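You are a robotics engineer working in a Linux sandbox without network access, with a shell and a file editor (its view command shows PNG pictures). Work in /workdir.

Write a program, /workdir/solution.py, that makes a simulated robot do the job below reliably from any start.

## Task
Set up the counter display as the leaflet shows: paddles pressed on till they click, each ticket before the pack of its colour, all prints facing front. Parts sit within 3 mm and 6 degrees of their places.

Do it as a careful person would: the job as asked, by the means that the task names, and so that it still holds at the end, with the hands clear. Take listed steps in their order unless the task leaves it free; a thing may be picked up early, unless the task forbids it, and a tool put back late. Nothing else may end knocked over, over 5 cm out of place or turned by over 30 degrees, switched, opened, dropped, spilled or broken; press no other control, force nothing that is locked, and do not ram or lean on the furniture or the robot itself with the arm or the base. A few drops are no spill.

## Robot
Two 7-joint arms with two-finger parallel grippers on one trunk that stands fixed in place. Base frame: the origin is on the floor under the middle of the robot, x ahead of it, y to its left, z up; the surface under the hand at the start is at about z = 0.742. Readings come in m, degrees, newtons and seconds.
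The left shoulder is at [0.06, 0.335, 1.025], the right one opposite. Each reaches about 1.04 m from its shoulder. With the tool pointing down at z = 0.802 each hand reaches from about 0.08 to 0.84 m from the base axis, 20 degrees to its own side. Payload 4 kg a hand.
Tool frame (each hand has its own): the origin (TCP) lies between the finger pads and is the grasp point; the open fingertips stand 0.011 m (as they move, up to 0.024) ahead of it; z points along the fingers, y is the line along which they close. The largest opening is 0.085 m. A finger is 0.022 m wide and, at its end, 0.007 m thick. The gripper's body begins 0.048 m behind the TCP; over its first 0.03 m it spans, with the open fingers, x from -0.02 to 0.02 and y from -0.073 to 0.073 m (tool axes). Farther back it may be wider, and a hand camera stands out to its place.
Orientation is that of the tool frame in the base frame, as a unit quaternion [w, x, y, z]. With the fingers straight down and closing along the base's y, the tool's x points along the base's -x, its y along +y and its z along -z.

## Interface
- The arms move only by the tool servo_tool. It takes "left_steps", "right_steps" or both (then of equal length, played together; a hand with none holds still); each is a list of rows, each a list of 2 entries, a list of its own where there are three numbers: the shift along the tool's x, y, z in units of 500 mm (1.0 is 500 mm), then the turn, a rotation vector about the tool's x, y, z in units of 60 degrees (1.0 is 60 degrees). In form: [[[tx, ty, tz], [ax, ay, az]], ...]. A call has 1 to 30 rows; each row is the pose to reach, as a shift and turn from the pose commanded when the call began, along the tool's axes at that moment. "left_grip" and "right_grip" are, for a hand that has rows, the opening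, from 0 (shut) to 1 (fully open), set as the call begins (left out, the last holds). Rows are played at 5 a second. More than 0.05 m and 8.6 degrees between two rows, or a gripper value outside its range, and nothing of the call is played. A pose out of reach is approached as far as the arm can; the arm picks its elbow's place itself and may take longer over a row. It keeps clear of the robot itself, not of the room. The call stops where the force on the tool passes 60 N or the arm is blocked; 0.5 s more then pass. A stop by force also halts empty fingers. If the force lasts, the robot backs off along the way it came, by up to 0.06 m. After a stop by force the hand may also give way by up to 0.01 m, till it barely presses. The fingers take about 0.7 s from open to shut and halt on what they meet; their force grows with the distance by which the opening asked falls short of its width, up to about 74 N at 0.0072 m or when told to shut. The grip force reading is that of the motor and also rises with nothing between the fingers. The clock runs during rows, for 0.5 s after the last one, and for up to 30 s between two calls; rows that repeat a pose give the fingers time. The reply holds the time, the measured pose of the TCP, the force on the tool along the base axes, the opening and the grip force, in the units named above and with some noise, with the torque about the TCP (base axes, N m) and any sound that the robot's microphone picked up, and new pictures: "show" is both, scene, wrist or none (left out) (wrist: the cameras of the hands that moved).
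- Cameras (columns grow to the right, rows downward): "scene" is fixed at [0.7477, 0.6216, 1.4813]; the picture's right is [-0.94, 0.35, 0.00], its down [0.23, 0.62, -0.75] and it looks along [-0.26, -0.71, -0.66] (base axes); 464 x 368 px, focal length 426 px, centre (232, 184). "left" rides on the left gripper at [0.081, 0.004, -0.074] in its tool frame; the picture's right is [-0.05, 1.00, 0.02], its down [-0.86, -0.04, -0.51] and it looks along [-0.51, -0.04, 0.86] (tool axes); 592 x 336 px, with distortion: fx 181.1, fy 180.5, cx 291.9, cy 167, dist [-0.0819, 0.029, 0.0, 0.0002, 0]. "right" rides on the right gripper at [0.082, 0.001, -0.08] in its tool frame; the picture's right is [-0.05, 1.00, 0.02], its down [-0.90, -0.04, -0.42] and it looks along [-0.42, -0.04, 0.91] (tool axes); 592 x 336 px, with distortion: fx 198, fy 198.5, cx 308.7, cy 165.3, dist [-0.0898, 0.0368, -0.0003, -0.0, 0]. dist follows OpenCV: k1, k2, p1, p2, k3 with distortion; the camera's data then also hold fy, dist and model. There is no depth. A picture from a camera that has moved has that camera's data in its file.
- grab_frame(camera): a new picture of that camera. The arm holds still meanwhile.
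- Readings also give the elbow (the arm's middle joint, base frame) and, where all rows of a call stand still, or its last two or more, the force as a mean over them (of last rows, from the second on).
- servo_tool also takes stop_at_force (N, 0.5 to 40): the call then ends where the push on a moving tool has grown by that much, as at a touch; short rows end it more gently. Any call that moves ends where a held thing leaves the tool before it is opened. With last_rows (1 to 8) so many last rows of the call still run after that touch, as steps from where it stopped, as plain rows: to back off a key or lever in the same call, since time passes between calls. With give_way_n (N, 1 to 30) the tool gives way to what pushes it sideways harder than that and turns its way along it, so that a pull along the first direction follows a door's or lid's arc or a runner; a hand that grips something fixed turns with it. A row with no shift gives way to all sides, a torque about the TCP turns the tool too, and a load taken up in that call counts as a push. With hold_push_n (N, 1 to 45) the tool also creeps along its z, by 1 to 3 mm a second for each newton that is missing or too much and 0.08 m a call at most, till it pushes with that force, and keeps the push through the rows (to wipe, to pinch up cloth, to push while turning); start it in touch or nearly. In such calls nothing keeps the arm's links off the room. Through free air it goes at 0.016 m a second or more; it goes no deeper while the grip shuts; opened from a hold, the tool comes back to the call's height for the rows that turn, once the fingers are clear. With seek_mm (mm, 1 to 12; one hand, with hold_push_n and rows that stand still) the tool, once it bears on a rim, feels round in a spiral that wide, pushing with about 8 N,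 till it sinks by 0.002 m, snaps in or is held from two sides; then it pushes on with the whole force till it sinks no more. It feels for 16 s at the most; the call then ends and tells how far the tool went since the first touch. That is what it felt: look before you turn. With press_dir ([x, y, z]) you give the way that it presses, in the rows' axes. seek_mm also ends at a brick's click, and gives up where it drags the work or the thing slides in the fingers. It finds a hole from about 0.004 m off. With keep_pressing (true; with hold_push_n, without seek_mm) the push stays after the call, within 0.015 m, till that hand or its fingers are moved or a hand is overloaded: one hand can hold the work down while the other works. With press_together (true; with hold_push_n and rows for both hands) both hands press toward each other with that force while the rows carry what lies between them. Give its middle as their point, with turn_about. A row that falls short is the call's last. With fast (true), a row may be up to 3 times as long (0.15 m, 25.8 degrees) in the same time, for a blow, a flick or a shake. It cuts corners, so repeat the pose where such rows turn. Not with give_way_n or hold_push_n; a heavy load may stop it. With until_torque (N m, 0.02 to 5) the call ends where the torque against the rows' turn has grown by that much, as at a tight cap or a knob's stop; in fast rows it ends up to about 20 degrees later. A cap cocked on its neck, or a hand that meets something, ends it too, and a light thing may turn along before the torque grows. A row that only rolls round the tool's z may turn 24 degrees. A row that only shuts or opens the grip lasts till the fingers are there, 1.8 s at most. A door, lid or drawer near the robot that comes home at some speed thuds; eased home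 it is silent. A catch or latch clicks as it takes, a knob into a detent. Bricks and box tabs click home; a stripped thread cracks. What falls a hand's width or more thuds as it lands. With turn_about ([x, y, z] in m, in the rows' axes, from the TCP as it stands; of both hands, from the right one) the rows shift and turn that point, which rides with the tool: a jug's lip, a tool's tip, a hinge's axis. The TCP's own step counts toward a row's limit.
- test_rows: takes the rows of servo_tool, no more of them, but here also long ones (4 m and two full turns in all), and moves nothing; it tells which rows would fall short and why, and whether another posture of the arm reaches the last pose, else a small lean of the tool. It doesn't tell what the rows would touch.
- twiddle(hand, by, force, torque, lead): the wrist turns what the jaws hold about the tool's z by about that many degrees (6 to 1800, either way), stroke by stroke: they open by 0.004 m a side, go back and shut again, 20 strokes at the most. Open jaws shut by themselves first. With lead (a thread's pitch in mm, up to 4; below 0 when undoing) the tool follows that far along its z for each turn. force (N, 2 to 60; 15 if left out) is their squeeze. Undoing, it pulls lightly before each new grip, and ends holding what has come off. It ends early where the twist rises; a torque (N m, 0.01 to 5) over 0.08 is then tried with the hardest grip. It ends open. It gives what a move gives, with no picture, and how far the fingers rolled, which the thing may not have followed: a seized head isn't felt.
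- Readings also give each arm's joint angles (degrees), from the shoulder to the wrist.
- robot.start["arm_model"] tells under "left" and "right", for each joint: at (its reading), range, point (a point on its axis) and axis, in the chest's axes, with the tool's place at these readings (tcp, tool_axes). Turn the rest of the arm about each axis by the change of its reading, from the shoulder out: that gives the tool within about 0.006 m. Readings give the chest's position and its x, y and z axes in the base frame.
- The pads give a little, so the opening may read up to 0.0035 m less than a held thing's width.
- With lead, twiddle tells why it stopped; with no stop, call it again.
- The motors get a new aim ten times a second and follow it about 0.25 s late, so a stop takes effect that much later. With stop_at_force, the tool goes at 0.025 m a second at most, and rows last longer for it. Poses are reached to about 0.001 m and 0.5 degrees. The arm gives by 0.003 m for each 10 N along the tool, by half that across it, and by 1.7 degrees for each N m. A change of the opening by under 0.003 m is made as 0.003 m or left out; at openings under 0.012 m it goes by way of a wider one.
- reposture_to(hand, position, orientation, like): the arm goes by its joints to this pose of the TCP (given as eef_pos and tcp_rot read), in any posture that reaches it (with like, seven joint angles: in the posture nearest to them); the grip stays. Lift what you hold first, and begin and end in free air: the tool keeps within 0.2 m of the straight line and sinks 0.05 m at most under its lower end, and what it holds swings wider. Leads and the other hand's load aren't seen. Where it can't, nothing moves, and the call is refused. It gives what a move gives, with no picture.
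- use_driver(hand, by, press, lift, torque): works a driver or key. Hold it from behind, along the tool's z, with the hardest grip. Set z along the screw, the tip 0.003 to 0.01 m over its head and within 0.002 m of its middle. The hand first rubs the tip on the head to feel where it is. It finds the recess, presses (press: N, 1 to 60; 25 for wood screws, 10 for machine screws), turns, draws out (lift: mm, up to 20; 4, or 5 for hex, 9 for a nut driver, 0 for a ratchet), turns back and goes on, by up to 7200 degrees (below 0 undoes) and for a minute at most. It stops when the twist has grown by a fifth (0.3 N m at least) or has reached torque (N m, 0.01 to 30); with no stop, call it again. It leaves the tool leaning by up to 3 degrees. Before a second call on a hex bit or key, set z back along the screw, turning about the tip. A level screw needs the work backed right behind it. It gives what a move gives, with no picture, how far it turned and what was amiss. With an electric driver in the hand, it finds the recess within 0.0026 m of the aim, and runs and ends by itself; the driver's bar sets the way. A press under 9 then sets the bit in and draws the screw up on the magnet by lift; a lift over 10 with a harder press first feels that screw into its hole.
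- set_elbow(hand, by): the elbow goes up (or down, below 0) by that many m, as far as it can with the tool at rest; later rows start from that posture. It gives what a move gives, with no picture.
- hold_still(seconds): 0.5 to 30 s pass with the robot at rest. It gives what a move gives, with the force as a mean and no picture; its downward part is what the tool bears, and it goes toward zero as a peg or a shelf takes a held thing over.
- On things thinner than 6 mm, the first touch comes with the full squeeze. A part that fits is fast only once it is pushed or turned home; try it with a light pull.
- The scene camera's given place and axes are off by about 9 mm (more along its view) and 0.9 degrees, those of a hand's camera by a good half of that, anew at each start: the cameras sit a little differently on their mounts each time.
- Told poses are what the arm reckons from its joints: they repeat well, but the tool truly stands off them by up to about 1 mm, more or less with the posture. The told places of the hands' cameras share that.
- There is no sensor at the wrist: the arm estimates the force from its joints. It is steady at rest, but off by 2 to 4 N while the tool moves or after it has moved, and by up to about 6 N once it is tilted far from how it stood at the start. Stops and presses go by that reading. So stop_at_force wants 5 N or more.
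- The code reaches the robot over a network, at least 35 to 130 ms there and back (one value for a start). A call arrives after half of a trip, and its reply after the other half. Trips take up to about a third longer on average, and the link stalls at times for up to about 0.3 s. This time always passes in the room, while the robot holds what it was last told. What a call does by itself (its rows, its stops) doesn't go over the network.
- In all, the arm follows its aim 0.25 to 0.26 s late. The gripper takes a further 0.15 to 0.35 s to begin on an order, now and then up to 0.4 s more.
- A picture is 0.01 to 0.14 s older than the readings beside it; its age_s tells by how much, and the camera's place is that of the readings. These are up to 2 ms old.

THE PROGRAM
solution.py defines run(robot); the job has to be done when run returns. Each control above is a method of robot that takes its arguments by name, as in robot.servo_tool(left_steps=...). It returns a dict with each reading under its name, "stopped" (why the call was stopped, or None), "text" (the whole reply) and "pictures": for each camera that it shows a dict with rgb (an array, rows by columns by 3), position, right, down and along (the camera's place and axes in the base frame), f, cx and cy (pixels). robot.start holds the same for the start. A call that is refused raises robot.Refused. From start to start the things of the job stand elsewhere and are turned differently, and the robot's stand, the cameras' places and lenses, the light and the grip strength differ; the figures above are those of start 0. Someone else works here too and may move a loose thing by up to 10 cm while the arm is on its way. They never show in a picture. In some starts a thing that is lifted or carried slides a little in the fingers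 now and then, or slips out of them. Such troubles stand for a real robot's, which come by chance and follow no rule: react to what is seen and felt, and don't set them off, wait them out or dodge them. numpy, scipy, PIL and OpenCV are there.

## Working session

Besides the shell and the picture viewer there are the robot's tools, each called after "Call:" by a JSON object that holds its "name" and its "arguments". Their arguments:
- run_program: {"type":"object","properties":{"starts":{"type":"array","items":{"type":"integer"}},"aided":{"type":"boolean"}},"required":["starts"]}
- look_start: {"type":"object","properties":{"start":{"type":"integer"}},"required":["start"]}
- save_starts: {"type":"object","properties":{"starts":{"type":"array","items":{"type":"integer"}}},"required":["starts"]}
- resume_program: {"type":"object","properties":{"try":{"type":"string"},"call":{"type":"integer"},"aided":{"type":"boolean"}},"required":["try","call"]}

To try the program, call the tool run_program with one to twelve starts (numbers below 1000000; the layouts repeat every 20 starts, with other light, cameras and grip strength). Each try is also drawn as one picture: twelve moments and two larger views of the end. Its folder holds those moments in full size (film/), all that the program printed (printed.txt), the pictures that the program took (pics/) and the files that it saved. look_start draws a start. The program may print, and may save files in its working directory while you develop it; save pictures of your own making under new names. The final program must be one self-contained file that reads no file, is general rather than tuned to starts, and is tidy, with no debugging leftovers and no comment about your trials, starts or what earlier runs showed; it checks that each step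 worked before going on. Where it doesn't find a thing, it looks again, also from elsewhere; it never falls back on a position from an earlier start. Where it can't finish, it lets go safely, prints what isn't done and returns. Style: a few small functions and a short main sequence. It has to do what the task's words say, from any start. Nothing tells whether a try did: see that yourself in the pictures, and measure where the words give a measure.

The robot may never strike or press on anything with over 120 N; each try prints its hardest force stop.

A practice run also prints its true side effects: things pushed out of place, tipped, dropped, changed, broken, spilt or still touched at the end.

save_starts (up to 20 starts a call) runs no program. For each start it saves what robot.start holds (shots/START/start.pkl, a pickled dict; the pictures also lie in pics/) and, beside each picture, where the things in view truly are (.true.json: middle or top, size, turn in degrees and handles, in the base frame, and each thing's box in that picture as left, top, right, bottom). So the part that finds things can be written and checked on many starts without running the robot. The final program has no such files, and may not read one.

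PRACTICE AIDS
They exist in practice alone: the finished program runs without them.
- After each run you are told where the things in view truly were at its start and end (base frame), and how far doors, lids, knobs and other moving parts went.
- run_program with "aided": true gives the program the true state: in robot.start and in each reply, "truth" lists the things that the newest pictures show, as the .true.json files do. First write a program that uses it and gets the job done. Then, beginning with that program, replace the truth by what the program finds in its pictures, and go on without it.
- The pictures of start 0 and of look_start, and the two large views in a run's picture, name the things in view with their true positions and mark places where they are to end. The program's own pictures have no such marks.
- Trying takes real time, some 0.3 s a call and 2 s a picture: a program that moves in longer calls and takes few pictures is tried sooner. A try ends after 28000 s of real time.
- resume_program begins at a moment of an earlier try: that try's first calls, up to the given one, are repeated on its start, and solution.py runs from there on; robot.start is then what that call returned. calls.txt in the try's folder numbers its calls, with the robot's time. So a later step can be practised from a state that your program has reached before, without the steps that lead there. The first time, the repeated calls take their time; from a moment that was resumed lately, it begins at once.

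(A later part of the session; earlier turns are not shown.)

```bash
cd /workdir && cat src/k_handle.py
```

```text
# ---------------------------------------------------------------- handling the parts

def close_on(part, place, grasp):
    """Move in from the stand-off and grip the part; a soft one only lightly."""
    arm = grasp.arm
    arm.move(place @ grasp.hold @ shift(z=-0.04))
    arm.move(place @ grasp.hold, 0.025, stop_at_force=8)
    reached = grasp.hold @ shift(z=(inv(place @ grasp.hold) @ arm.tool)[2, 3])
    opening, asked = arm.gap, max(0, grasp.width - (0.0011 if part.kind.is_soft else 0.0045))
    if len(pad_patch(part.shape, reached, grasp.width)) > 0.3 * len(pad_patch(part.shape, grasp.hold, grasp.width)):
        arm.grip(asked)
        arm.empty_gap = 0 if part.kind.is_soft else asked + 0.8 * MM
        if arm.empty_gap < arm.gap < grasp.width + 0.002:
            arm.part, arm.held = part, inv(grasp.hold)
            return
        arm.grip(opening)
    arm.move(arm.tool @ STAND_OFF)
    raise Trouble(f"the fingers did not get hold of the {part.kind.name}")


def let_go(arm, opening):
    arm.part.last_seen, arm.part = arm.tool[:3, 3], None
    arm.grip(opening)
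    arm.move(arm.tool @ STAND_OFF, 0.06)


def close_up(bench, part, view):
    """The part's pose as the hand that is about to grip it sees it."""
    fits = []
    for aside in np.linspace(-0.006, 0.006, 7):
        start = shift(*aside * view.tool[:3, 1]) @ part.place
        place, score = confirm(bench, part, [view], start, (1.5, 1.5, 0.3, 0.5, 0.2, 0.4))
        fits.append((score - 40 * abs(aside), place))
    score, place = max(fits, key=first)
    log('pregrasp %.2f' % score, (inv(part.place) @ place)[:3, 3] * 1000, rotvec(inv(part.place) @ place) / DEG, where(part, place))  # DEV
    if score < 0.25 or misfit(part.shape, place, part.place) > 0.008:
        raise Trouble(f"the {part.kind.name} is not where it was")
    return place


def pick(bench, part, grasp):
    """Go to the part, look whether it is still there, grip it and lift it."""
    arm = grasp.arm
    bench.park(bench.other(arm))
    bench.open_hand(arm, grasp.openings[0])
    bench.travel(arm, part.place @ grasp.hold @ STAND_OFF)
    place = close_up(bench, part, arm.look())
    close_on(part, place, grasp)
    bench.note(part, None)
    if part.stands_on_edge(place):
        work_loose(arm, part.shape.size[0])
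    else:
        arm.move(shift(z=0.03) @ arm.tool, 0.05)


def work_loose(arm, length):
    """Lift a plate, turning it a little to and fro as it leaves its slot, so that it does not jam there."""
    foot = shift(*(arm.tool @ arm.held)[:3, 3])
    steps = zip((4, 8, 11, 12, 12, 13, 13, 14, 22, 30, 30), (0, 0, 0, 0.5, 1, 0, -1, -0.5, 0, 0, 0))
    arm.follow([shift(z=rise * MM) @ foot @ turn("z", sway * 0.15 / length) @ inv(foot) @ arm.tool
                for rise, sway in steps])


def shoves(bench, part):
    """The ways to push a part along one of its axes with the shut fingertips: (cost, part, arm, start, step)."""
    bodies, middle, points = bench.bodies(part), part.last_seen, apply(part.place, part.shape.points[::4])
    tip = shift(*middle[:2], max(points[:, 2].min(), middle[2] - 0.008))
    for axis in [axis * sign for axis in part.place[:3, :3].T for sign in (1, -1) if abs(axis[2]) < 0.75]:
        step, frame = np.r_[0.042 * unit(axis[:2]), 0], tip @ turn("z", np.arctan2(axis[1], axis[0]) / DEG)
        moved = np.vstack([points + step * share for share in (0.1, 0.2, 0.4, 1)])
        room = np.min([shape.distance(apply(inv(at), moved)) for shape, at in bodies], 0).clip(max=0.03).mean()
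        doubts = sum(norm(middle + step - aim) < 0.015 for aim in bench.shoves) + part.stands_on_edge(part.place)
        for arm, flip, aside in itertools.product(bench.arms, (0, 90, 180, 270), (0, -0.006, 0.006)):
            start = frame @ shift(y=aside) @ turn("z", flip) @ DOWN @ shift(z=-fingertip(0))
            while clearance(hand_bodies(start, 0), [(part.shape, part.place)], 0.004) < 0.004:
                start = shift(*-0.06 * step) @ start
            ends = start, shift(*step) @ start
            before, after = (clearance(hand_bodies(tool, 0), bodies, 0.004) for tool in ends)
            strain = sum(arm.posture(tool)[0] for tool in ends) + flip % 180 / 45
            if before > MM and strain < np.inf:
                yield strain + 30 * doubts - 2000 * (room + after) - 20 * step[0], part, arm, start, step


def shove(bench, parts):
    """Push one of the parts, which the fingers cannot get round, a little way to where it has more room."""
    options = [option for part in parts if part.searches > 1 for option in shoves(bench, part)]
    if options:
        _, bench.concern, arm, start, step = min(options, key=first)
        log('SHOVE %.1f' % _, len(options), start[:3, 3] * 1000, step * 1000)  # DEV
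        bench.shoves.append(bench.concern.last_seen + step)
        bench.park(bench.other(arm))
        bench.open_hand(arm, 0)
        bench.travel(arm, start @ STAND_OFF)
        arm.move(start, 0.02, stop_at_force=6)
        arm.move(shift(*step[:2], MM) @ arm.tool, 0.02, stop_at_force=7)
        arm.move(shift(*-0.05 * step) @ arm.tool @ STAND_OFF, 0.06)


def hand_over(bench, part, given, taken):
    """Pass the part from one hand to the other, which grips it anew."""
    giver, taker = given.arm, taken.arm
    place = meeting_place(bench, part, (given, taken))
    bench.travel(giver, place @ inv(giver.held))
    bench.open_hand(taker, taken.wide)
    bench.travel(taker, place @ taken.hold @ WELL_BACK)
    place = locate_held(bench, giver, look_with_both(bench, giver))
    taker.move(place @ taken.hold @ STAND_OFF, 0.06)
    close_on(part, locate_held(bench, giver, look_with_both(bench, giver)), taken)
    let_go(giver, given.wide)
    giver.move(giver.tool @ inv(STAND_OFF) @ WELL_BACK)
    bench.park(giver)


def bring_over(bench, arm, goal):
    """Take the held part to a little above the goal, and the other hand's camera to where it sees it."""
    bench.park(bench.other(arm))
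    bench.travel(arm, shift(z=0.028) @ bench.base @ goal @ inv(arm.held))
    take_watch(bench, arm, bench.base @ goal)


def align(bench, arm, goal):
    """Correct the hand's pose until both cameras see the held part at the goal (in the base's frame)."""
    for _ in range(5):
        place = locate_over_base(bench, arm)
        log('off %.1f' % (misfit(arm.part.shape, place, bench.base @ goal) * 1000))  # DEV
        if apart(place, bench.base @ goal)[1] > 20:
            bring_over(bench, arm, goal)
        else:
            arm.reach(bench.base @ goal @ inv(place) @ arm.tool, 0.05)
        if misfit(arm.part.shape, place, bench.base @ goal) < 0.0025:
            return


def lower(arm, way):
    """Take the held part down, going aside in the middle of the way; a rigid one that lands on a rim feels round."""
    bottom, shares = shift(*way) @ arm.tool, np.linspace(0, 1, int(-way[2] / 0.0024) + 2)[1:]
    poses = [shift(*way[:2] * np.clip(2.5 * share - 0.5, 0, 1), way[2] * share) @ arm.tool for share in shares]
    arm.follow(poses + [bottom], stop_at_force=7)
    if arm.tool[2, 3] - bottom[2, 3] > 0.006 and not arm.part.kind.is_soft:
        arm.follow([arm.tool] * 3, hold_push_n=8, seek_mm=2, press_dir=(-arm.tool[2, :3]).tolist())


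def put(bench, part, grasp, goal):
    """Lower the held part to its goal, a pack from well before its paddle, and let go once it is seen to be there."""
    arm, entry = grasp.arm, np.array([0, -0.004 * part.kind.is_soft, part.kind.guide * bench.scale + 0.004])
    above = shift(*entry) @ goal
    bring_over(bench, arm, above)
    for nudge in [(0, 0), (0, 0), (-MM, 0), (MM, 0), (0, MM), (0, -MM)] * 2:
        align(bench, arm, above @ shift(*nudge))
        start, way = arm.tool, -bench.base[:3, :3] @ entry
        if clearance(hand_bodies(shift(*way) @ start, arm.gap), bench.bodies(), MM) < -0.004:
            break
        lower(arm, way - (0, 0, MM))
        error = apply(inv(bench.base @ goal) @ locate_over_base(bench, arm), part.shape.corners) - part.shape.corners
        log('DOWN', error.mean(0) * 1000, abs(error).max(0) * 1000)  # DEV
        if (abs(error) < (0.0035, 0.0035, 0.0055)).all():
            return let_go(arm, min(grasp.openings[-1], grasp.width + 0.009))
        arm.move(shift(z=0.006) @ start, 0.04)
    raise Trouble(f"the {part.kind.name} does not go into its place")


def check(bench, arm, part, goal):
    """Look whether the part that has been let go sits at its goal."""
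    views = look_at_base(bench, arm, part, bench.base @ goal)
    place, support = refine(views, part.shape, bench.base @ goal, [2] * 6, (4, 3, 2, 1.5), bench.bodies(part))
    log('VERIFY %.2f %.2f' % (support, likeness(views, part, place, bench.bodies(part))), (inv(bench.base @ goal) @ place)[:3, 3] * 1000, rotvec(inv(bench.base @ goal) @ place) / DEG, where(part, bench.base @ goal))  # DEV
    if support > (0.6 if part.kind.is_soft else 0.4):
        face_up(bench, part, place, views)
    if part.seat and not part.front_known:
        inspect(bench, part)
    if not part.seat:
        raise Trouble(f"the {part.kind.name} does not sit in its place")


def press_home(bench, seat):
    """Press a paddle's foot down on its stud with the shut fingertips until it clicks."""
    foot = bench.base @ seat.goal @ shift(0, 19 * bench.scale, 12 * bench.scale)
    options = []
    for arm, yaw, tilt in itertools.product(bench.arms, (0, 180), (0, -8, 8)):
        tool = foot @ turn("z", yaw) @ turn("y", tilt) @ DOWN @ shift(z=-fingertip(0))
        distance, angle = apart(tool, arm.tool)
        options.append((arm.posture(shift(z=0.05) @ tool)[0] + abs(tilt) / 2 + 5 * distance + angle / 90, arm, tool))
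    _, arm, tool = min(options, key=first)
    bench.park(bench.other(arm))
    bench.open_hand(arm, 0)
    bench.travel(arm, shift(z=0.012) @ tool)
    arm.sounds = ""
    arm.move(tool, 0.012, stop_at_force=7)
    for force in (18, 32, 45):
        if not has_clicked(arm):
            arm.follow([arm.tool] * 10, hold_push_n=force)
    seat.has_clicked = has_clicked(arm)
    arm.move(shift(z=0.07) @ arm.tool, 0.06)
    if not seat.has_clicked:
        raise Trouble("a paddle has not clicked")


def has_clicked(arm):
    return "snap" in arm.sounds or "click" in arm.sounds


def set_down(bench, arm):
    """Free the hand: lower what it holds squarely on to a clear spot of the counter beside the base."""
    rest = resting(arm.part.shape, min(QUARTER_TURNS, key=lambda rotation: rotation[2, :3] @ arm.held[2, :3]))
    spots = apply(bench.base, box((0, -0.08, 0.08), (-0.135, 0.135), [0]))
    for spot, yaw in itertools.product(sorted(spots, key=lambda spot: abs(spot[0] - 0.5)), range(0, 360, 45)):
        tool = shift(*spot) @ turn("z", heading(bench.base) + yaw) @ rest @ inv(arm.held)
        tool = shift(z=bench.table - lowest(arm.bodies(tool))) @ tool
        if bench.is_clear(arm, tool, 0.008) and bench.route(arm, shift(z=0.04) @ tool):
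            bench.travel(arm, shift(z=0.04) @ tool)
            break
    arm.move(shift(z=bench.table - lowest(arm.bodies(arm.tool))) @ arm.tool, 0.02, stop_at_force=7)
    let_go(arm, arm.gap + 0.009)


# ---------------------------------------------------------------- the job

def fill(bench, seat):
    """Take a part of the right kind to the seat."""
    parts = [part for part in bench.parts if part.kind is seat.kind and not part.seat]
    for part in parts:
        if not part.front_known:
            inspect(bench, part)
    way = plan(bench, parts, seat)
    if way is None:
        shove(bench, parts)
        raise Trouble(f"there is no room to grasp the {seat.kind.name}")
    part, grasps, goal = way
    bench.concern, part.tried = part, (*part.tried, *grasps)
    pick(bench, part, grasps[0])
    for given, taken in zip(grasps, grasps[1:]):
        hand_over(bench, part, given, taken)
    arm = grasps[-1].arm
    arm.sounds = ""
    put(bench, part, grasps[-1], goal)
    seat.has_clicked = seat.kind is PADDLE and has_clicked(arm)
    check(bench, arm, part, goal)
    bench.concern = None


def carry_on(bench):
    """Put right what the last setback has left, and fill the open seats in their order."""
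    for arm in bench.arms:
        if arm.part:
            bench.park(bench.other(arm))
            set_down(bench, arm)
    if bench.concern:
        survey(bench, bench.concern.last_seen)
        bench.concern = None
    while bench.open_seats():
        seat, lost = bench.open_seats()[0], [part for part in bench.parts if part.place is None]
        if lost:
            search(bench, lost[0])
        elif any(part.seat is seat for part in bench.parts):
            press_home(bench, seat)
        else:
            fill(bench, seat)


def attempt(step, bench, tries):
    """Run a step, again after each setback of any kind; give up after so many setbacks at the same seat."""
    setbacks = Counter()
    while max(setbacks.values(), default=0) < tries:
        try:
            step(bench)
            return True
        except Exception as trouble:
            log('TROUBLE', trouble, '' if isinstance(trouble, Trouble) else 'CRASH ' + __import__('traceback').format_exc())  # DEV
            print("Setback:", trouble)
            setbacks[len(bench.open_seats())] += 1
    return False


def stand_clear(bench):
    """Set down whatever is still held, and take both hands away from the display."""
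    for arm in bench.arms:
        if arm.part:
            set_down(bench, arm)
    for arm in bench.arms:
        bench.park(arm)


def run(robot):
    bench = Bench(robot)
    hook(bench)  # DEV
    if not attempt(get_ready, bench, 2):
        print("Not done: no part has been put in place.")
        return
    attempt(carry_on, bench, 6)
    attempt(stand_clear, bench, 3)
    missing = [seat.kind.name for seat in bench.open_seats()]
    print("Not done: " + ", ".join(missing) if missing else "The display is set up.")
```

```bash
cd /workdir && cat src/e_arm.py && cat rp.py && ls runs/023_start151/pics | tail -70 | tr '\n' ' '
```

```text
# ---------------------------------------------------------------- the arms

UPPER_ARM, FOREARM, WRIST_TO_TCP, FULL_OPENING = 0.4208, 0.3144, 0.3095, 0.085
TRUNK_FRONT = 0.16


class Trouble(Exception):
    """A step did not work out."""


class Arm:
    """An arm's readings and moves, and the part that it holds (held is that part's pose in the tool's frame)."""

    def __init__(self, robot, side):
        self.robot, self.side = robot, side
        self.outward = 1 if side == "left" else -1
        self.parking = shift(0.43, 0.64 * self.outward, 1.02) @ turn("z", -90 * self.outward) @ DOWN
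        self.part, self.held, self.empty_gap, self.sounds = None, None, 0, ""
        self.read(robot.start)
        model = robot.start["arm_model"][side]
        self.shoulder = np.add(robot.start["chest position"], model["point"][1])
        self.limits = np.array(model["range"])
        frame, self.signs = np.eye(4), []
        for name, axis, angle in zip("zyzyzyz", model["axis"], model["at"]):
            self.signs.append(np.sign(frame[:3, "xyz".index(name)] @ axis))
            frame = frame @ turn(name, self.signs[-1] * angle)
        self.flange = frame[:3, :3].T @ np.array(model["tool_axes"]).T
        self.mount_error, self.grey = np.eye(4), np.full(3, 110, np.float32)
        self.mount = inv(self.tool) @ View(self, robot.start["pictures"][side]).told

    def call(self, control, **arguments):
        try:
            return self.read(getattr(self.robot, control)(**arguments))
        except self.robot.Refused as refusal:
            raise Trouble(f"a move of the {self.side} arm was refused: {refusal}") from refusal

    def read(self, reply):
        rotation = Rotation.from_quat(np.roll(reply[f"{self.side}_tcp_rot"], -1)).as_matrix()
        self.tool = pose(reply[f"{self.side}_eef_pos"], rotation)
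        self.gap = float(np.clip(reply[f"{self.side}_finger_gap"], 0, FULL_OPENING))
        self.sounds += str(reply.get("heard") or "")
        self.joints = np.array(reply[f"{self.side}_joint angles"])
        self.elbow = np.array(reply[f"{self.side}_elbow"])
        return reply

    def bodies(self, tool):
        """The hand and what it holds as (shape, pose), with the tool at this pose."""
        return hand_bodies(tool, self.gap) + ([(self.part.shape, tool @ self.held)] if self.part else [])

    def links(self, elbow, tool):
        """Points along the arm."""
        joints = self.shoulder, elbow, apply(tool, (0, 0, -WRIST_TO_TCP)), apply(tool, (0, 0, -0.12))
        return np.vstack([np.linspace(a, b, 8) for a, b in zip(joints, joints[1:])])

    def posture(self, tool):
        """The least awkward way to reach a tool pose: (awkwardness, joint angles, elbow)."""
        wrist = apply(tool, (0, 0, -WRIST_TO_TCP))
        reach, way = norm(wrist - self.shoulder), unit(wrist - self.shoulder)
        if wrist[0] < TRUNK_FRONT or not 0.26 < reach < UPPER_ARM + FOREARM - 0.006:
            return np.inf, None, None
        ahead = (UPPER_ARM ** 2 - FOREARM ** 2 + reach ** 2) / (2 * reach)
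        up = unit((0, 0, 1) - way * way[2])
        swivel = np.arange(-30, 71, 10)
        bend = np.outer(np.cos(swivel * DEG), up) + np.outer(np.sin(swivel * DEG), self.outward * np.cross(up, way))
        elbow = self.shoulder + ahead * way + np.sqrt(UPPER_ARM ** 2 - ahead ** 2) * bend
        upper, fore = unit(elbow - self.shoulder), unit(wrist - elbow)
        hinge = unit(np.cross(upper, fore))
        upper_frame, fore_frame = (np.stack([np.cross(hinge, link), hinge, link], -1) for link in (upper, fore))
        angles = np.c_[zyz(upper_frame), np.arccos((upper * fore).sum(1)) / DEG,
                       zyz(fore_frame.transpose(0, 2, 1) @ tool[:3, :3] @ self.flange.T)] * self.signs
        room = self.room(angles)
        cost = (np.maximum(0, 1 - room / 35) ** 2).sum(1) * 4 + ((swivel - 5) / 50) ** 2
        cost[room.min(1) < 8] = np.inf
        best = np.argmin(cost)
        stretch, cramp = max(0, reach - 0.7), max(0, 0.35 - reach * norm(way[:2]))
        return cost[best] + 30 * stretch + 15 * cramp, angles[best], elbow[best]

    def room(self, angles):
        """How far each joint is from its limits, and the shoulder and wrist from being straight."""
        return np.concatenate([np.minimum(angles - self.limits[:, 0], self.limits[:, 1] - angles),
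                               abs(angles[..., [1, 5]])], -1)

    @property
    def is_bent_back(self):
        """Whether the shoulder has swung over, which leaves its first joint little room."""
        return bool(self.joints[1] < -15)

    def follow(self, poses, **options):
        """Play the poses as the rows of one call; carry on if the load slips but stays in the hand."""
        steps = [inv(self.tool) @ tool for tool in between(self.tool, poses[0])[:-1] + poses]
        rows = [[(step[:3, 3] / 0.5).tolist(), (rotvec(step) / (60 * DEG)).tolist()] for step in steps]
        reply = self.call("servo_tool", **{f"{self.side}_steps": rows}, **options)
        log(' ', self.side[0], len(poses), 't', reply['clock'], self.tool[:3, 3] * 1000, 'e', (self.tool - poses[-1])[:3, 3] * 1000, '%.1f' % apart(self.tool, poses[-1])[1], 'F', np.array(reply[self.side + '_contact_force']), 'gap %.1f' % (self.gap * 1000), reply[self.side + '_grip_force'], self.joints.round().astype(int), extra(reply))  # DEV
        stopped = reply["stopped"] or ""
        is_pushed = not options and norm(reply[f"{self.side}_contact_force"]) > 25
        if "its limit" in stopped or "blocked" in stopped or is_pushed:
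            raise Trouble(f"the {self.side} hand has run into something")
        if "left the tool" in stopped or self.part and self.gap < self.empty_gap:
            self.feel_for_part()
            self.follow(poses[np.argmin([norm(tool - self.tool) for tool in poses]):], **options)

    def feel_for_part(self):
        """Let the fingers settle, and tell by their opening whether the part is still between them."""
        if self.part:
            self.call("hold_still", seconds=1.5)
            log('SLIP', self.part.kind.name, 'gap %.1f' % (self.gap * 1000), self.sounds[-12:])  # DEV
            if self.gap < self.empty_gap:
                self.lose_part()

    def lose_part(self):
        part, self.part = self.part, None
        part.last_seen = self.tool[:3, 3]
        raise Trouble(f"the {part.kind.name} is not in the hand")

    def is_at(self, tool, slack=1):
        distance, angle = apart(self.tool, tool)
        return distance < 0.004 * slack and angle < 2 * slack

    def move(self, target, speed=0.1, **options):
        """Go straight to a target near by, in one call."""
        distance, angle = apart(self.tool, target)
        count = int(min(26, max(distance * 5 / speed, angle / 5))) + 1
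        self.follow(between(self.tool, target, count) + [target], **options)

    def reach(self, target, speed=0.1):
        """Move to a target that has to be reached."""
        self.move(target, speed)
        if not self.is_at(target, slack=1.5):
            raise Trouble(f"the {self.side} hand was held up")

    def grip(self, opening):
        self.follow([self.tool], **{f"{self.side}_grip": float(np.clip(opening / FULL_OPENING, 0, 1))})

    def reposture(self, tool):
        quaternion = np.roll(Rotation.from_matrix(tool[:3, :3]).as_quat(), 1)
        log('REPOSTURE', self.side, self.joints, self.posture(tool)[1])  # DEV
        if self.posture(tool)[1] is None:
            raise Trouble(f"the {self.side} arm cannot reach that far")
        self.call("reposture_to", hand=self.side, position=tool[:3, 3].tolist(), orientation=quaternion.tolist(),
                  like=self.posture(tool)[1].tolist())

    def look(self, other_hand=()):
        return View(self, self.robot.grab_frame(camera=self.side)["pictures"][self.side], other_hand)

    def gaze(self, point, yaw, distance, pitch=0, drop=-0.15):
        """A tool pose whose camera looks at the point along this heading, leaning if the reach asks for it."""
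        point, rotation = np.asarray(point), turn("z", yaw) @ turn("y", -pitch) @ DOWN
        tool = shift(*point - apply(rotation @ self.mount, (0, drop * distance, distance))) @ rotation
        axis = unit(np.cross(point - self.shoulder, (0, 0, 1)))
        leaned = {lean: twist(np.r_[point, axis * lean * DEG]) @ shift(*-point) @ tool for lean in range(-20, 41, 5)}
        return leaned[min(leaned, key=lambda lean: self.posture(leaned[lean])[0] + abs(lean) / 15)]

    def raised(self, tool, height):
        """The pose lifted until the hand and its load are above the height, and drawn in to stay within reach."""
        tool = shift(z=max(0, height - lowest(self.bodies(tool)))) @ tool
        wrist = apply(tool, (0, 0, -WRIST_TO_TCP)) - self.shoulder
        excess = norm(wrist[:2]) - np.sqrt(max(0.1, (UPPER_ARM + FOREARM - 0.012) ** 2 - wrist[2] ** 2))
        return shift(*-max(0, excess) * unit(wrist[:2])) @ tool


def zyz(frames):
    """Euler angles (degrees) of a stack of rotations."""
    return np.c_[np.arctan2(frames[:, 1, 2], frames[:, 0, 2]), np.arccos(np.clip(frames[:, 2, 2], -1, 1)),
                 np.arctan2(frames[:, 2, 1], -frames[:, 2, 0])] / DEG


def between(start, end, count=None, long_way=False):
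    """Evenly spaced poses after start up to end, rolling about the tool's axis the short or the long way round."""
    relative = inv(start) @ end
    swing = np.r_[0, 0, 0, unit(np.cross((0, 0, 1), relative[:3, 2])) * np.arccos(np.clip(relative[2, 2], -1, 1))]
    roll = heading(twist(-swing) @ relative)
    roll -= long_way * np.copysign(360, roll)
    way = (end - start)[:3, 3]
    count = count or int(max(norm(way) / 0.042, np.hypot(norm(swing) / DEG, roll) / 8)) + 1
    return [shift(*way * share) @ start @ twist(swing * share) @ turn("z", roll * share)
            for share in np.arange(1, count + 1) / count]
"""replay: R=Run('009_start9'); b=R.bench(call); v=R.view(call,b)"""
from dev import *
import os
class Run:
    def __init__(s,name):
        s.dir='/workdir/runs/'+name;s.rec={}
        with open(s.dir+'/views.pkl','rb') as f:
            while True:
                try: r=pickle.load(f);s.rec[r['call']]=r
                except EOFError: break
        pics=sorted((int(os.path.basename(p).split('_')[0]),p) for p in glob.glob(s.dir+'/pics/*.png') if not os.path.basename(p).startswith('000'))
        s.pic=dict(zip(sorted(s.rec),[p for _,p in pics][-len(s.rec):]))
    def bench(s,call):
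        r=s.rec[call];b=Bench(types.SimpleNamespace(start=pickle.load(open('/workdir/shots/0/start.pkl','rb'))))
        b.base,b.scale,b.leaflet=r['base'],r['scale'],r['leaflet'];order=('orange','green','blue');b.base_shape=Shape(base_solids(order),b.scale)
        b.seats=seats(order,b.scale);kinds={x.kind.name:x.kind for x in b.seats};b.kinds=kinds;shapes={k:Shape(k.solids,b.scale) for k in kinds.values()};b.shapes=shapes
        for name,place,seat,last in r['parts']:
            k=kinds[name];p=Part(k,shapes[k],-1 if k.prints else 1);b.note(p,place);p.last_seen=last;p.front_known=True;b.parts.append(p)
        for a in b.arms:
            a.__dict__.update(r['arms'][a.side]);a.part=None if a.part is None else b.parts[a.part]
        return b
    def view(s,call,b):
        r=s.rec[call];a=b.arms[r['side']=='right'];keep=a.tool,a.gap;a.tool,a.gap=r['arms'][a.side]['tool'],r['arms'][a.side]['gap']
        v=View(a,{**r['lens'],'rgb':cv2.imread(s.pic[call])[...,::-1]});a.tool,a.gap=keep;v.call=call;v.truth=r['truth'];return v
    def raw(s,call,z=1):
        im=cv2.resize(cv2.imread(s.pic[call])[::-1,::-1],None,fx=z,fy=z,interpolation=cv2.INTER_CUBIC if z>1 else cv2.INTER_AREA);im=(255*(im/255)**.8).astype('u1');cv2.putText(im,f'{s.dir.split("start")[1]}:{call}',(3,14),0,.5,(0,255,255),1);return im
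if __name__=='__main__':
    ims=[];z=float(sys.argv[1]);cols=int(sys.argv[2])
    for a in sys.argv[3:]:
        if '_' in a: R=Run(a)
        elif '-' in a: lo,hi=map(int,a.split('-'));ims+=[R.raw(c,z) for c in R.rec if lo<=c<=hi]
        else: ims.append(R.raw(int(a),z))
    show(ims,cols)
633_right.json 633_right.png 638_right.json 638_right.png 641_right.json 641_right.png 645_right.json 645_right.png 650_right.json 650_right.png 664_right.json 664_right.png 667_right.json 667_right.png 670_right.json 670_right.png 673_right.json 673_right.png 676_right.json 676_right.png 679_right.json 679_right.png 684_right.json 684_right.png 687_right.json 687_right.png 691_right.json 691_right.png 697_right.json 697_right.png 708_right.json 708_right.png 711_right.json 711_right.png 714_right.json 714_right.png 717_right.json 717_right.png 720_right.json 720_right.png 723_right.json 723_right.png 728_right.json 728_right.png 731_right.json 731_right.png 735_right.json 735_right.png 741_right.json 741_right.png 754_right.json 754_right.png 757_right.json 757_right.png 760_right.json 760_right.png 763_right.json 763_right.png 766_right.json 766_right.png 769_right.json 769_right.png 774_right.json 774_right.png 777_right.json 777_right.png 781_right.json 781_right.png 787_right.json 787_right.png 
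```

```bash
cd /workdir && cat src/i_plan.py
```

```text
# ---------------------------------------------------------------- choosing grasps

STAND_OFF, WELL_BACK = shift(z=-0.055), shift(z=-0.13)
HAND_OVER_COST = 5

Style = namedtuple("Style", "axis point tilt flip")


@dataclass(eq=False)
class Grasp:
    cost: float
    hold: np.ndarray        # the tool's pose in the part's frame
    width: float
    lever: np.ndarray       # from the pads to the part's centre of mass
    style: Style            # the same for grasps that differ only in depth
    arm: Arm = None
    openings: tuple = ()    # one for each place at which it has been tried

    def __lt__(self, other):
        return self.cost < other.cost

    def plus(self, cost, **changes):
        return replace(self, cost=self.cost + cost, **changes)

    @property
    def wide(self):
        return min(self.width + 0.02, FULL_OPENING)


def pad_patch(shape, hold, width):
    """The points of a pad that lie on the part, one for each 2 square mm."""
    pad = box(np.arange(-10, 11, 2), [0], fingertip(width) / MM - np.arange(0.5, 37)) * MM
    patches = [pad[shape.distance(apply(hold @ shift(y=y), pad)) < 0] for y in span(0, width - MM)]
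    return apply(hold, min(patches, key=len))


@lru_cache(None)
def all_grasps(kind, shape):
    """The ways to hold a part, the firmest first."""
    grasps, alone = [], [(shape, np.eye(4))]
    for (axis, point, width), tilt, depth in itertools.product(
            kind.grips, range(-180, 180, 15), (15, 10, 5, 1.5, -1.5, -5)):
        spot, width = np.multiply(point, shape.scale), width * shape.scale
        closing = {"x": turn("z", 90), "y": np.eye(4), "z": turn("x", 90)}[axis]
        hold = shift(*spot) @ closing @ turn("y", tilt) @ DOWN @ shift(z=depth * MM - fingertip(width))
        patch = pad_patch(shape, hold, width) if width < FULL_OPENING - 0.005 else ()
        if len(patch) > 10 and clearance(hand_bodies(hold, width + 0.004)[:1], alone, MM) >= MM:
            lever = shape.filling.mean(0) - patch.mean(0)
            cost = max(0, 250 / len(patch) - 1) * (1 + 2 * kind.is_soft) + norm(lever) / 0.05 + 2 * (axis != "y")
            grasps += [Grasp(cost, hold @ turn("z", flip), width, lever, Style(axis, point, tilt, flip))
                       for flip in (0, 180)]
    return sorted(grasp for grasp in grasps if clearance([(CAMERA_HOUSING, grasp.hold)], alone, 0.005) >= 0.005)


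def sag(part, place, grasp):
    """The cost of a light grip that the part's own weight would swivel at this pose."""
    return part.kind.is_soft * (place[2, :3] @ np.cross(grasp.lever, grasp.hold[:3, 1]) / 0.01) ** 2


def leaning(bench, part, place, grasp):
    """The grasp, dearer for how far the hand leans at this place and for having failed before."""
    lean = np.arccos(np.clip(-place[2, :3] @ grasp.hold[:3, 2], -1, 1)) / DEG
    repeats = sum(old.arm is grasp.arm and norm(old.hold - grasp.hold) < 0.6 for old in part.tried)
    return grasp.plus((lean / 30) ** 2 + sag(part, place, grasp) + 0.5 * repeats ** 3 if lean < 80 else np.inf)


def reaching(bench, part, place, grasp):
    """The grasp, dearer for how awkward the arm is at this place."""
    tool = place @ grasp.hold
    stations = tool, tool @ STAND_OFF, shift(z=part.kind.guide * MM + 0.03) @ tool
    across = max(0, -apply(tool, (0, 0, -0.1))[1] * grasp.arm.outward - 0.22) / 0.05
    return grasp.plus(sum(grasp.arm.posture(station)[0] for station in stations) / 3 + across ** 2)


def fitting(bench, part, place, grasp):
    """The grasp with the opening that best suits the room there is at this place."""
    tool, bodies, options = place @ grasp.hold, bench.bodies(part), [grasp.plus(np.inf)]
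    floor = min(lowest([(part.shape, place)]), bench.floors[0] + HOLDER_HEIGHT * bench.scale)
    if lowest(hand_bodies(tool, grasp.width)) > floor - 0.3 * MM:
        for spare in (0.002, 0.004, 0.006, 0.009, 0.013, 0.02):
            opening = min(grasp.width + spare, FULL_OPENING)
            hand = hand_bodies(tool, opening) + hand_bodies(tool @ STAND_OFF, opening) + hand_bodies(tool, grasp.width)
            room = clearance(hand, bodies, 0.012)
            if room < -0.3 * MM:
                break
            cost = 0.008 / max(room, 0.5 * MM) + 0.012 / (opening - grasp.width) - 1.25 + 10 * (spare < 0.005)
            options.append(grasp.plus(cost, openings=(*grasp.openings, opening)))
    return min(options)


def rerank(grasps, rate):
    """Grasps that come cheapest first, rated further only as far as needed, again cheapest first."""
    rated = []
    for grasp in grasps:
        while rated and not grasp < rated[0]:
            yield heapq.heappop(rated)
        grasp = rate(grasp)
        if grasp.cost < np.inf:
            heapq.heappush(rated, grasp)
    yield from sorted(rated)


def grasps_at(bench, part, arm, places, count):
    """The best few styles of grasp that this arm has for the part at all of these places."""
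    grasps, best = (replace(grasp, arm=arm) for grasp in all_grasps(part.kind, part.shape)), {}
    for rate, place in itertools.product((leaning, reaching, fitting), places):
        grasps = rerank(grasps, partial(rate, bench, part, place))
    for grasp in grasps:
        best.setdefault(grasp.style, grasp)
        if len(best) == count:
            break
    return list(best.values())


def can_share(one, two):
    """Whether two hands can hold the part at once, each coming and going freely."""
    if norm(apply(one.hold, (0, 0, -0.12)) - apply(two.hold, (0, 0, -0.12))) < 0.16:
        return False
    hands = [hand_bodies(grasp.hold, grasp.width) + hand_bodies(grasp.hold, grasp.wide)
             + hand_bodies(grasp.hold @ shift(z=-0.025), grasp.wide) for grasp in (one, two)]
    return clearance(*hands, 0.005) >= 0.005


def relay(bench, part, goal, limit):
    """The cheapest chain of grasps, hand to hand, that takes the part to the goal: (cost, grasps)."""
    takes, puts = ([grasp for arm in bench.arms for grasp in grasps_at(bench, part, arm, [place], 30)]
                   for place in (part.place, goal))
    pairs = [(take.cost + put.cost + HAND_OVER_COST * (1 + 1.5 * (take.arm is put.arm)), take, put)
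             for take in takes for put in puts]
    middles = sorted({grasp.style: grasp for grasp in all_grasps(part.kind, part.shape)[::-1]
                      if grasp.style.tilt % 45 == 0}.values())
    shares = lru_cache(None)(can_share)
    for cost, take, put in sorted(pair for pair in pairs if pair[0] < limit):
        if take.arm is not put.arm and shares(take, put):
            return cost, [take, put]
        for middle in middles if take.arm is put.arm else ():
            if shares(take, middle) and shares(middle, put):
                return cost, [take, replace(middle, arm=bench.other(take.arm)), put]
    return np.inf, []


def urgency_of(bench, part):
    """A part that has fallen over or lies on the base is taken sooner."""
    return 7 * (part.place[2, 2] < 0.9) + 15 * (clearance([(part.shape, part.place)], bench.bodies()[:1]) < 0.02)


def plan(bench, parts, seat):
    """The easiest way to get one of the parts to the seat: (part, grasps, goal in the base's frame), or None."""
    least, best, urgency = np.inf, None, {part: urgency_of(bench, part) for part in parts}
    for part, goal, arm in itertools.product(parts, seat.goals, bench.arms):
        for grasp in grasps_at(bench, part, arm, [part.place, bench.base @ goal], 1):
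            if grasp.cost - urgency[part] < least:
                least, best = grasp.cost - urgency[part], (part, [grasp], goal)
    for part, goal in itertools.product(parts, seat.goals):
        if least + urgency[part] > 1.5 * HAND_OVER_COST:
            cost, grasps = relay(bench, part, bench.base @ goal, least + urgency[part])
            if grasps:
                least, best = cost - urgency[part], (part, grasps, goal)
    if best: log('==== PLAN', seat.kind.name, '%.1f' % least, *['| %s %s %s %s' % (g.arm.side[0], tuple(g.style), g.hold[:3, 3] * 1000, np.multiply(g.openings, 1000)) for g in best[1]])  # DEV
    return best


def meeting_place(bench, part, grasps):
    """A pose of the part at which both arms can hold it, low down and well back from the counter's edge."""
    options, rotations = [], Rotation.random(8000, random_state=0).as_matrix()
    for rotation, aside in zip(rotations, itertools.cycle((-0.2, 0, 0.2, 0.28))):
        ways = [rotation @ grasp.hold[:3, 2] for grasp in grasps]
        inward = sum(-way[1] * grasp.arm.outward for way, grasp in zip(ways, grasps))
        if inward > 0 and max(way[2] for way in ways) < 0.2:
            place = pose(bench.base[:3, 3] + (0.03, aside, 0), rotation) @ shift(*-part.shape.middle)
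            bodies = [(part.shape, place)] + [body for g in grasps for body in hand_bodies(place @ g.hold, g.wide)]
            place = shift(z=bench.base[2, 3] + CARRYING_HEIGHT - lowest(bodies)) @ place
            strain = sum(g.arm.posture(place @ g.hold @ back)[0] for g in grasps for back in (np.eye(4), WELL_BACK))
            swivel, middle = sum(sag(part, place, grasp) for grasp in grasps), apply(place, part.shape.middle)
            cost = strain / 2 + swivel - 3 * inward + 20 * middle[2] + 4 * norm(middle - part.last_seen) + (aside == 0)
            if cost < np.inf:
                options += [(cost + 20 * rise, shift(z=rise) @ place) for rise in (0, 0.03, 0.07, 0.12, 0.18)]
    for _, place in sorted(options, key=first):
        hands = [body for grasp in grasps for back in (np.eye(4), WELL_BACK)
                 for body in hand_bodies(place @ grasp.hold @ back, grasp.wide)]
        if clearance(hands + [(part.shape, place)], bench.bodies(part), 0.02) >= 0.02:
            log('meet %.1f' % _, (apply(place, part.shape.middle) - bench.base[:3, 3]) * 1000)  # DEV
            return place
    raise Trouble(f"the hands find no place to pass the {part.kind.name}")


def take_watch(bench, arm, place):
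    """Bring the other hand's camera to where it sees the face of the held part at this pose."""
    watcher, shape, options = bench.other(arm), arm.part.shape, []
    points = apply(place, shape.points[shape.points[:, 2] < 0.06][::3])
    blockers = bench.bodies() + hand_bodies(arm.tool, arm.gap)
    for yaw, pitch, distance in itertools.product(range(0, 360, 15), (20, 40), (0.24, 0.29, 0.35)):
        tool = watcher.gaze(points.mean(0), yaw, distance, pitch, 0.1)
        awkward, eye = watcher.posture(tool)[0], (tool @ watcher.mount)[:3, 3]
        if awkward < np.inf:
            aslant = 1 - abs(unit(eye - points.mean(0)) @ place[:3, 1])
            away = max(0, (points[0, 1] - eye[1]) * watcher.outward)
            unseen = hidden(blockers, eye, points).mean()
            options.append((awkward + 5 * (unseen + aslant) + 12 * distance + 10 * away, tool))
    for _, tool in sorted(options, key=first):
        if bench.can_reach(watcher, tool):
            log('watch %.2f' % _, apply(inv(place), (tool @ watcher.mount)[:3, 3]) * 1000)  # DEV
            return bench.travel(watcher, tool)
    raise Trouble("the other hand finds no place to watch from")
```

```bash
cd /workdir && python rp.py 1 2 023_start151 536 539 542 546 550 555 566 598 && W=200 ./lg.sh 023_start151 640 740 "pregrasp| r (10|1|9) t|TROUBLE" | grep -v "gap 8[45]"; cat src/b_models.py | sed -n 1,200p | grep -n -i -A12 "ticket\|def fingertip" | head -80
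```

```text
643 pregrasp 0.75 [-0.5 0.7 -0.1] [-0.2 0. -0. ] at [496. -336.4 747.1] -51
645 r 10 t 1220.9 [500.3 -334.5 767.8] e [0.1 -0.2 -0.3] 0.3 F [1.9 0.7 0.8] gap 63.2 0.0
646 r 1 t 1222.0 [501.6 -334.7 770.4] e [1.3 -0.2 2.6] 0.1 F [1.9 0.2 4.6] gap 38.3 0.1
647 r 1 t 1223.8 [501.4 -334.6 770.6] e [-0.2 0.1 0.2] 0.2 F [1.2 0. -0.6] gap 63.2 0.1
648 TROUBLE the fingers did not get hold of the green ticket
682 r 1 t 1282.5 [482.2 -411.8 868.1] e [0.1 0. 0. ] 0.0 F [1.5 0.7 0.2] gap 63.2 0.0
686 pregrasp 0.62 [-0.6 2. -0.2] [-0.1 0.1 0.1] at [496.1 -335.1 748.3] -51
688 r 9 t 1290.0 [500.5 -333.1 769.5] e [0.2 -0.3 0.2] 0.3 F [1.4 -1. 1.6] gap 63.2 0.0
689 r 1 t 1291.3 [500.8 -333.2 771.1] e [0.3 -0.1 1.6] 0.0 F [2. -0.6 4.6] gap 38.3 0.1
690 r 1 t 1292.7 [500. -332.7 769.8] e [-0.8 0.5 -1.3] 0.0 F [1.8 -0.2 2.2] gap 63.2 0.0
691 TROUBLE the fingers did not get hold of the green ticket
727 r 1 t 1358.2 [483. -409.7 867.5] e [0. 0. 0.2] 0.0 F [0.6 0. 0.7] gap 61.3 0.1
731 pregrasp 0.54 [-0.4 0.6 -1.7] [-0.1 -0. -0.1] at [496.8 -332.4 746.9] -51
733 r 9 t 1366.1 [496.3 -333.7 768. ] e [-0.5 0. 0. ] 0.4 F [0.5 0.1 0.8] gap 61.3 0.0
734 r 1 t 1367.7 [497.2 -334.2 771. ] e [0.9 -0.5 3. ] 0.8 F [0.5 0.3 6.1] gap 34.3 3.4
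735 r 1 t 1369.3 [497.3 -334.3 771.2] e [0.1 -0.1 0.2] 0.1 F [1.2 0.5 0.6] gap 61.6 0.1
736 TROUBLE the fingers did not get hold of the green ticket
738 r 9 t 1375.2 [429.4 -639.9 1019.4] e [-0.6 0.1 -0.6] 0.2 F [0.7 0. 0.1] gap 61.6 0.1
8:DIVIDER_Y, FENCE_Y, TICKET_Y, SIGN_Y, PACK_FRONT_Y = 4.7, -65.8, -91.8, 87.1, -47.0
9-DECK_HEIGHT, BOARD_HEIGHT, HOLDER_HEIGHT = 11.5, 8, 10
10-POSTS = (-80, 80)
11-TOOTH_COLOUR = (0.93, 1, 1.05)
12-PACK_PRINTS = ((-1, 1, 0.87, 1, 1), (-1, 0.7, 0.6, 0.85, 0.3), (-1, 0.45, 0.2, 0.5, 0.5),
13-               (1, 0.75, 0.5, 0.87, 0.2), (1, 0.62, 0.08, 0.39, 1))
14:TICKET_PRINTS = (-1, 0.84, 0.31, 0.7, 1), (-1, 0.76, 0.76, 0.92, 0.2)
15-SIGN_PRINTS = (-1, 0.68, 0.4, 0.85, 0.6), (-1, 0.55, 0.15, 0.3, 0.25)
16-
17-
18-@dataclass(eq=False)
19-class Kind:
20-    name: str
21-    colour: str
22-    solids: list
23-    grips: list         # (closing axis, point between the pads, width)
24-    guide: float        # height of what guides it into its seat
25-    prints: tuple = ()  # (face: -1 front or 1 back; width, bottom and top as shares of the face; paleness)
26-    is_soft: bool = False
--
38:def ticket(colour):
39-    grips = [("y", (0, 0, 35), 3.2), ("y", (0, 0, 9), 3.2), ("x", (0, 0, 16), 46), ("z", (0, 0, 22), 44)]
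40:    return Kind(f"{colour} ticket", colour, [box((-23, 23), (-1.6, 1.6), (0, 44))], grips, 14, TICKET_PRINTS)
41-
42-
43-DIVIDER = Kind("divider", "white",
44-               [[(x, y, z) for y in (-2, 2) for x, z in
45-                 ((-64, 0), (64, 0), (64, 56), (30.5, 56), (-57, 40.2), (-61.5, 37), (-64, 32))]],
46-               [("y", (x, 0, z), 4) for x, z in ((0, 39), (22, 43), (48, 44), (-22, 35), (-48, 20), (0, 12), (48, 12))]
47-               + [("z", (44, 0, 28), 56)], 16)
48-PADDLE = Kind("paddle", "yellow",
49-              [box((-15, 15), (-2, 2), (0, 50))] + walls((-15, 15), (2, 30), span(0, 12.6), span(16, 12.6), (0, 12)),
50-              [("y", (0, 0, 36), 4), ("y", (0, 14, 6), 32), ("x", (0, 0, 36), 30), ("x", (0, 14, 6), 30)], 10)
51-FENCE = Kind("fence", "white", [np.r_[box((-120, 120), (-2, 2), (0, 32.5)), box((-116.5, 116.5), (-2, 2), [36])]],
52-             [(axis, (x, 0, 18), width) for axis, width in (("y", 4), ("z", 36)) for x in (0, -45, 45, -90, 90)], 16)
--
71:    """The base; with the order of the packs, also its ticket holders and studs."""
72-    slots = [span(FIRST_SLOT + SLOT_PITCH * k, 7.2) for k in range(8)]
73-    teeth = np.r_[-124.6, np.ravel(slots), 124.6].reshape(-1, 2)
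74-    solids = [box((-134.5, 134.5), (-99.7, 99.7), (-9, 0))]
75-    solids += [box(xs, ys, (0, 15.4)) for xs in teeth for ys in ((-58.6, -48.8), (58.2, 68))]
76-    solids += walls(span(0, 251.5), (-72.3, -58.6), span(0, 242.4), span(FENCE_Y, 6.5), (0, 14.6))
77-    solids += [rod(x, SIGN_Y, 8.85, (0, 28.1)) for x in POSTS]
78-    for _, x, stud_y in lanes(order)[1]:
79:        solids += walls(span(x, 55.6), span(TICKET_Y, 11.9), span(x, 49), span(TICKET_Y, 5.8), (0, 13.4))
80-        solids.append(box(span(x, 11.2), span(stud_y, 11.2), (0, 8.8)))
81-    return solids
82-
83-
84:def fingertip(gap):
85-    """How far the fingertips stand ahead of the TCP at this opening."""
86-    return np.sqrt(0.0575 ** 2 - (gap / 2 - 0.0057) ** 2) - 0.033
87-
88-
89-@lru_cache(None)
90-def hand_shape(gap):
91-    """Fingers, palm, camera and wrist in the tool's frame."""
92-    y, z = gap / 2 / MM, fingertip(gap) / MM
93-    finger = [box((-11, 11), (y, y + 7.5), (z - 38, z)),
94-              np.r_[box((-8, 8), (y + 6, y + 9), [z - 14]), box((-8, 8), (y + 2, y + 14), (z - 38, z - 20))],
95-              np.r_[box((-19.5, 19.5), (y + 1, y + 14), [z - 39]), box((-19.5, 19.5), (6, 20), [-78])],
96-              np.r_[box((-14, 14), (y + 14, y + 31), [z - 45]), box((-14, 14), (45, 70), [-72 - y / 3])]]
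```

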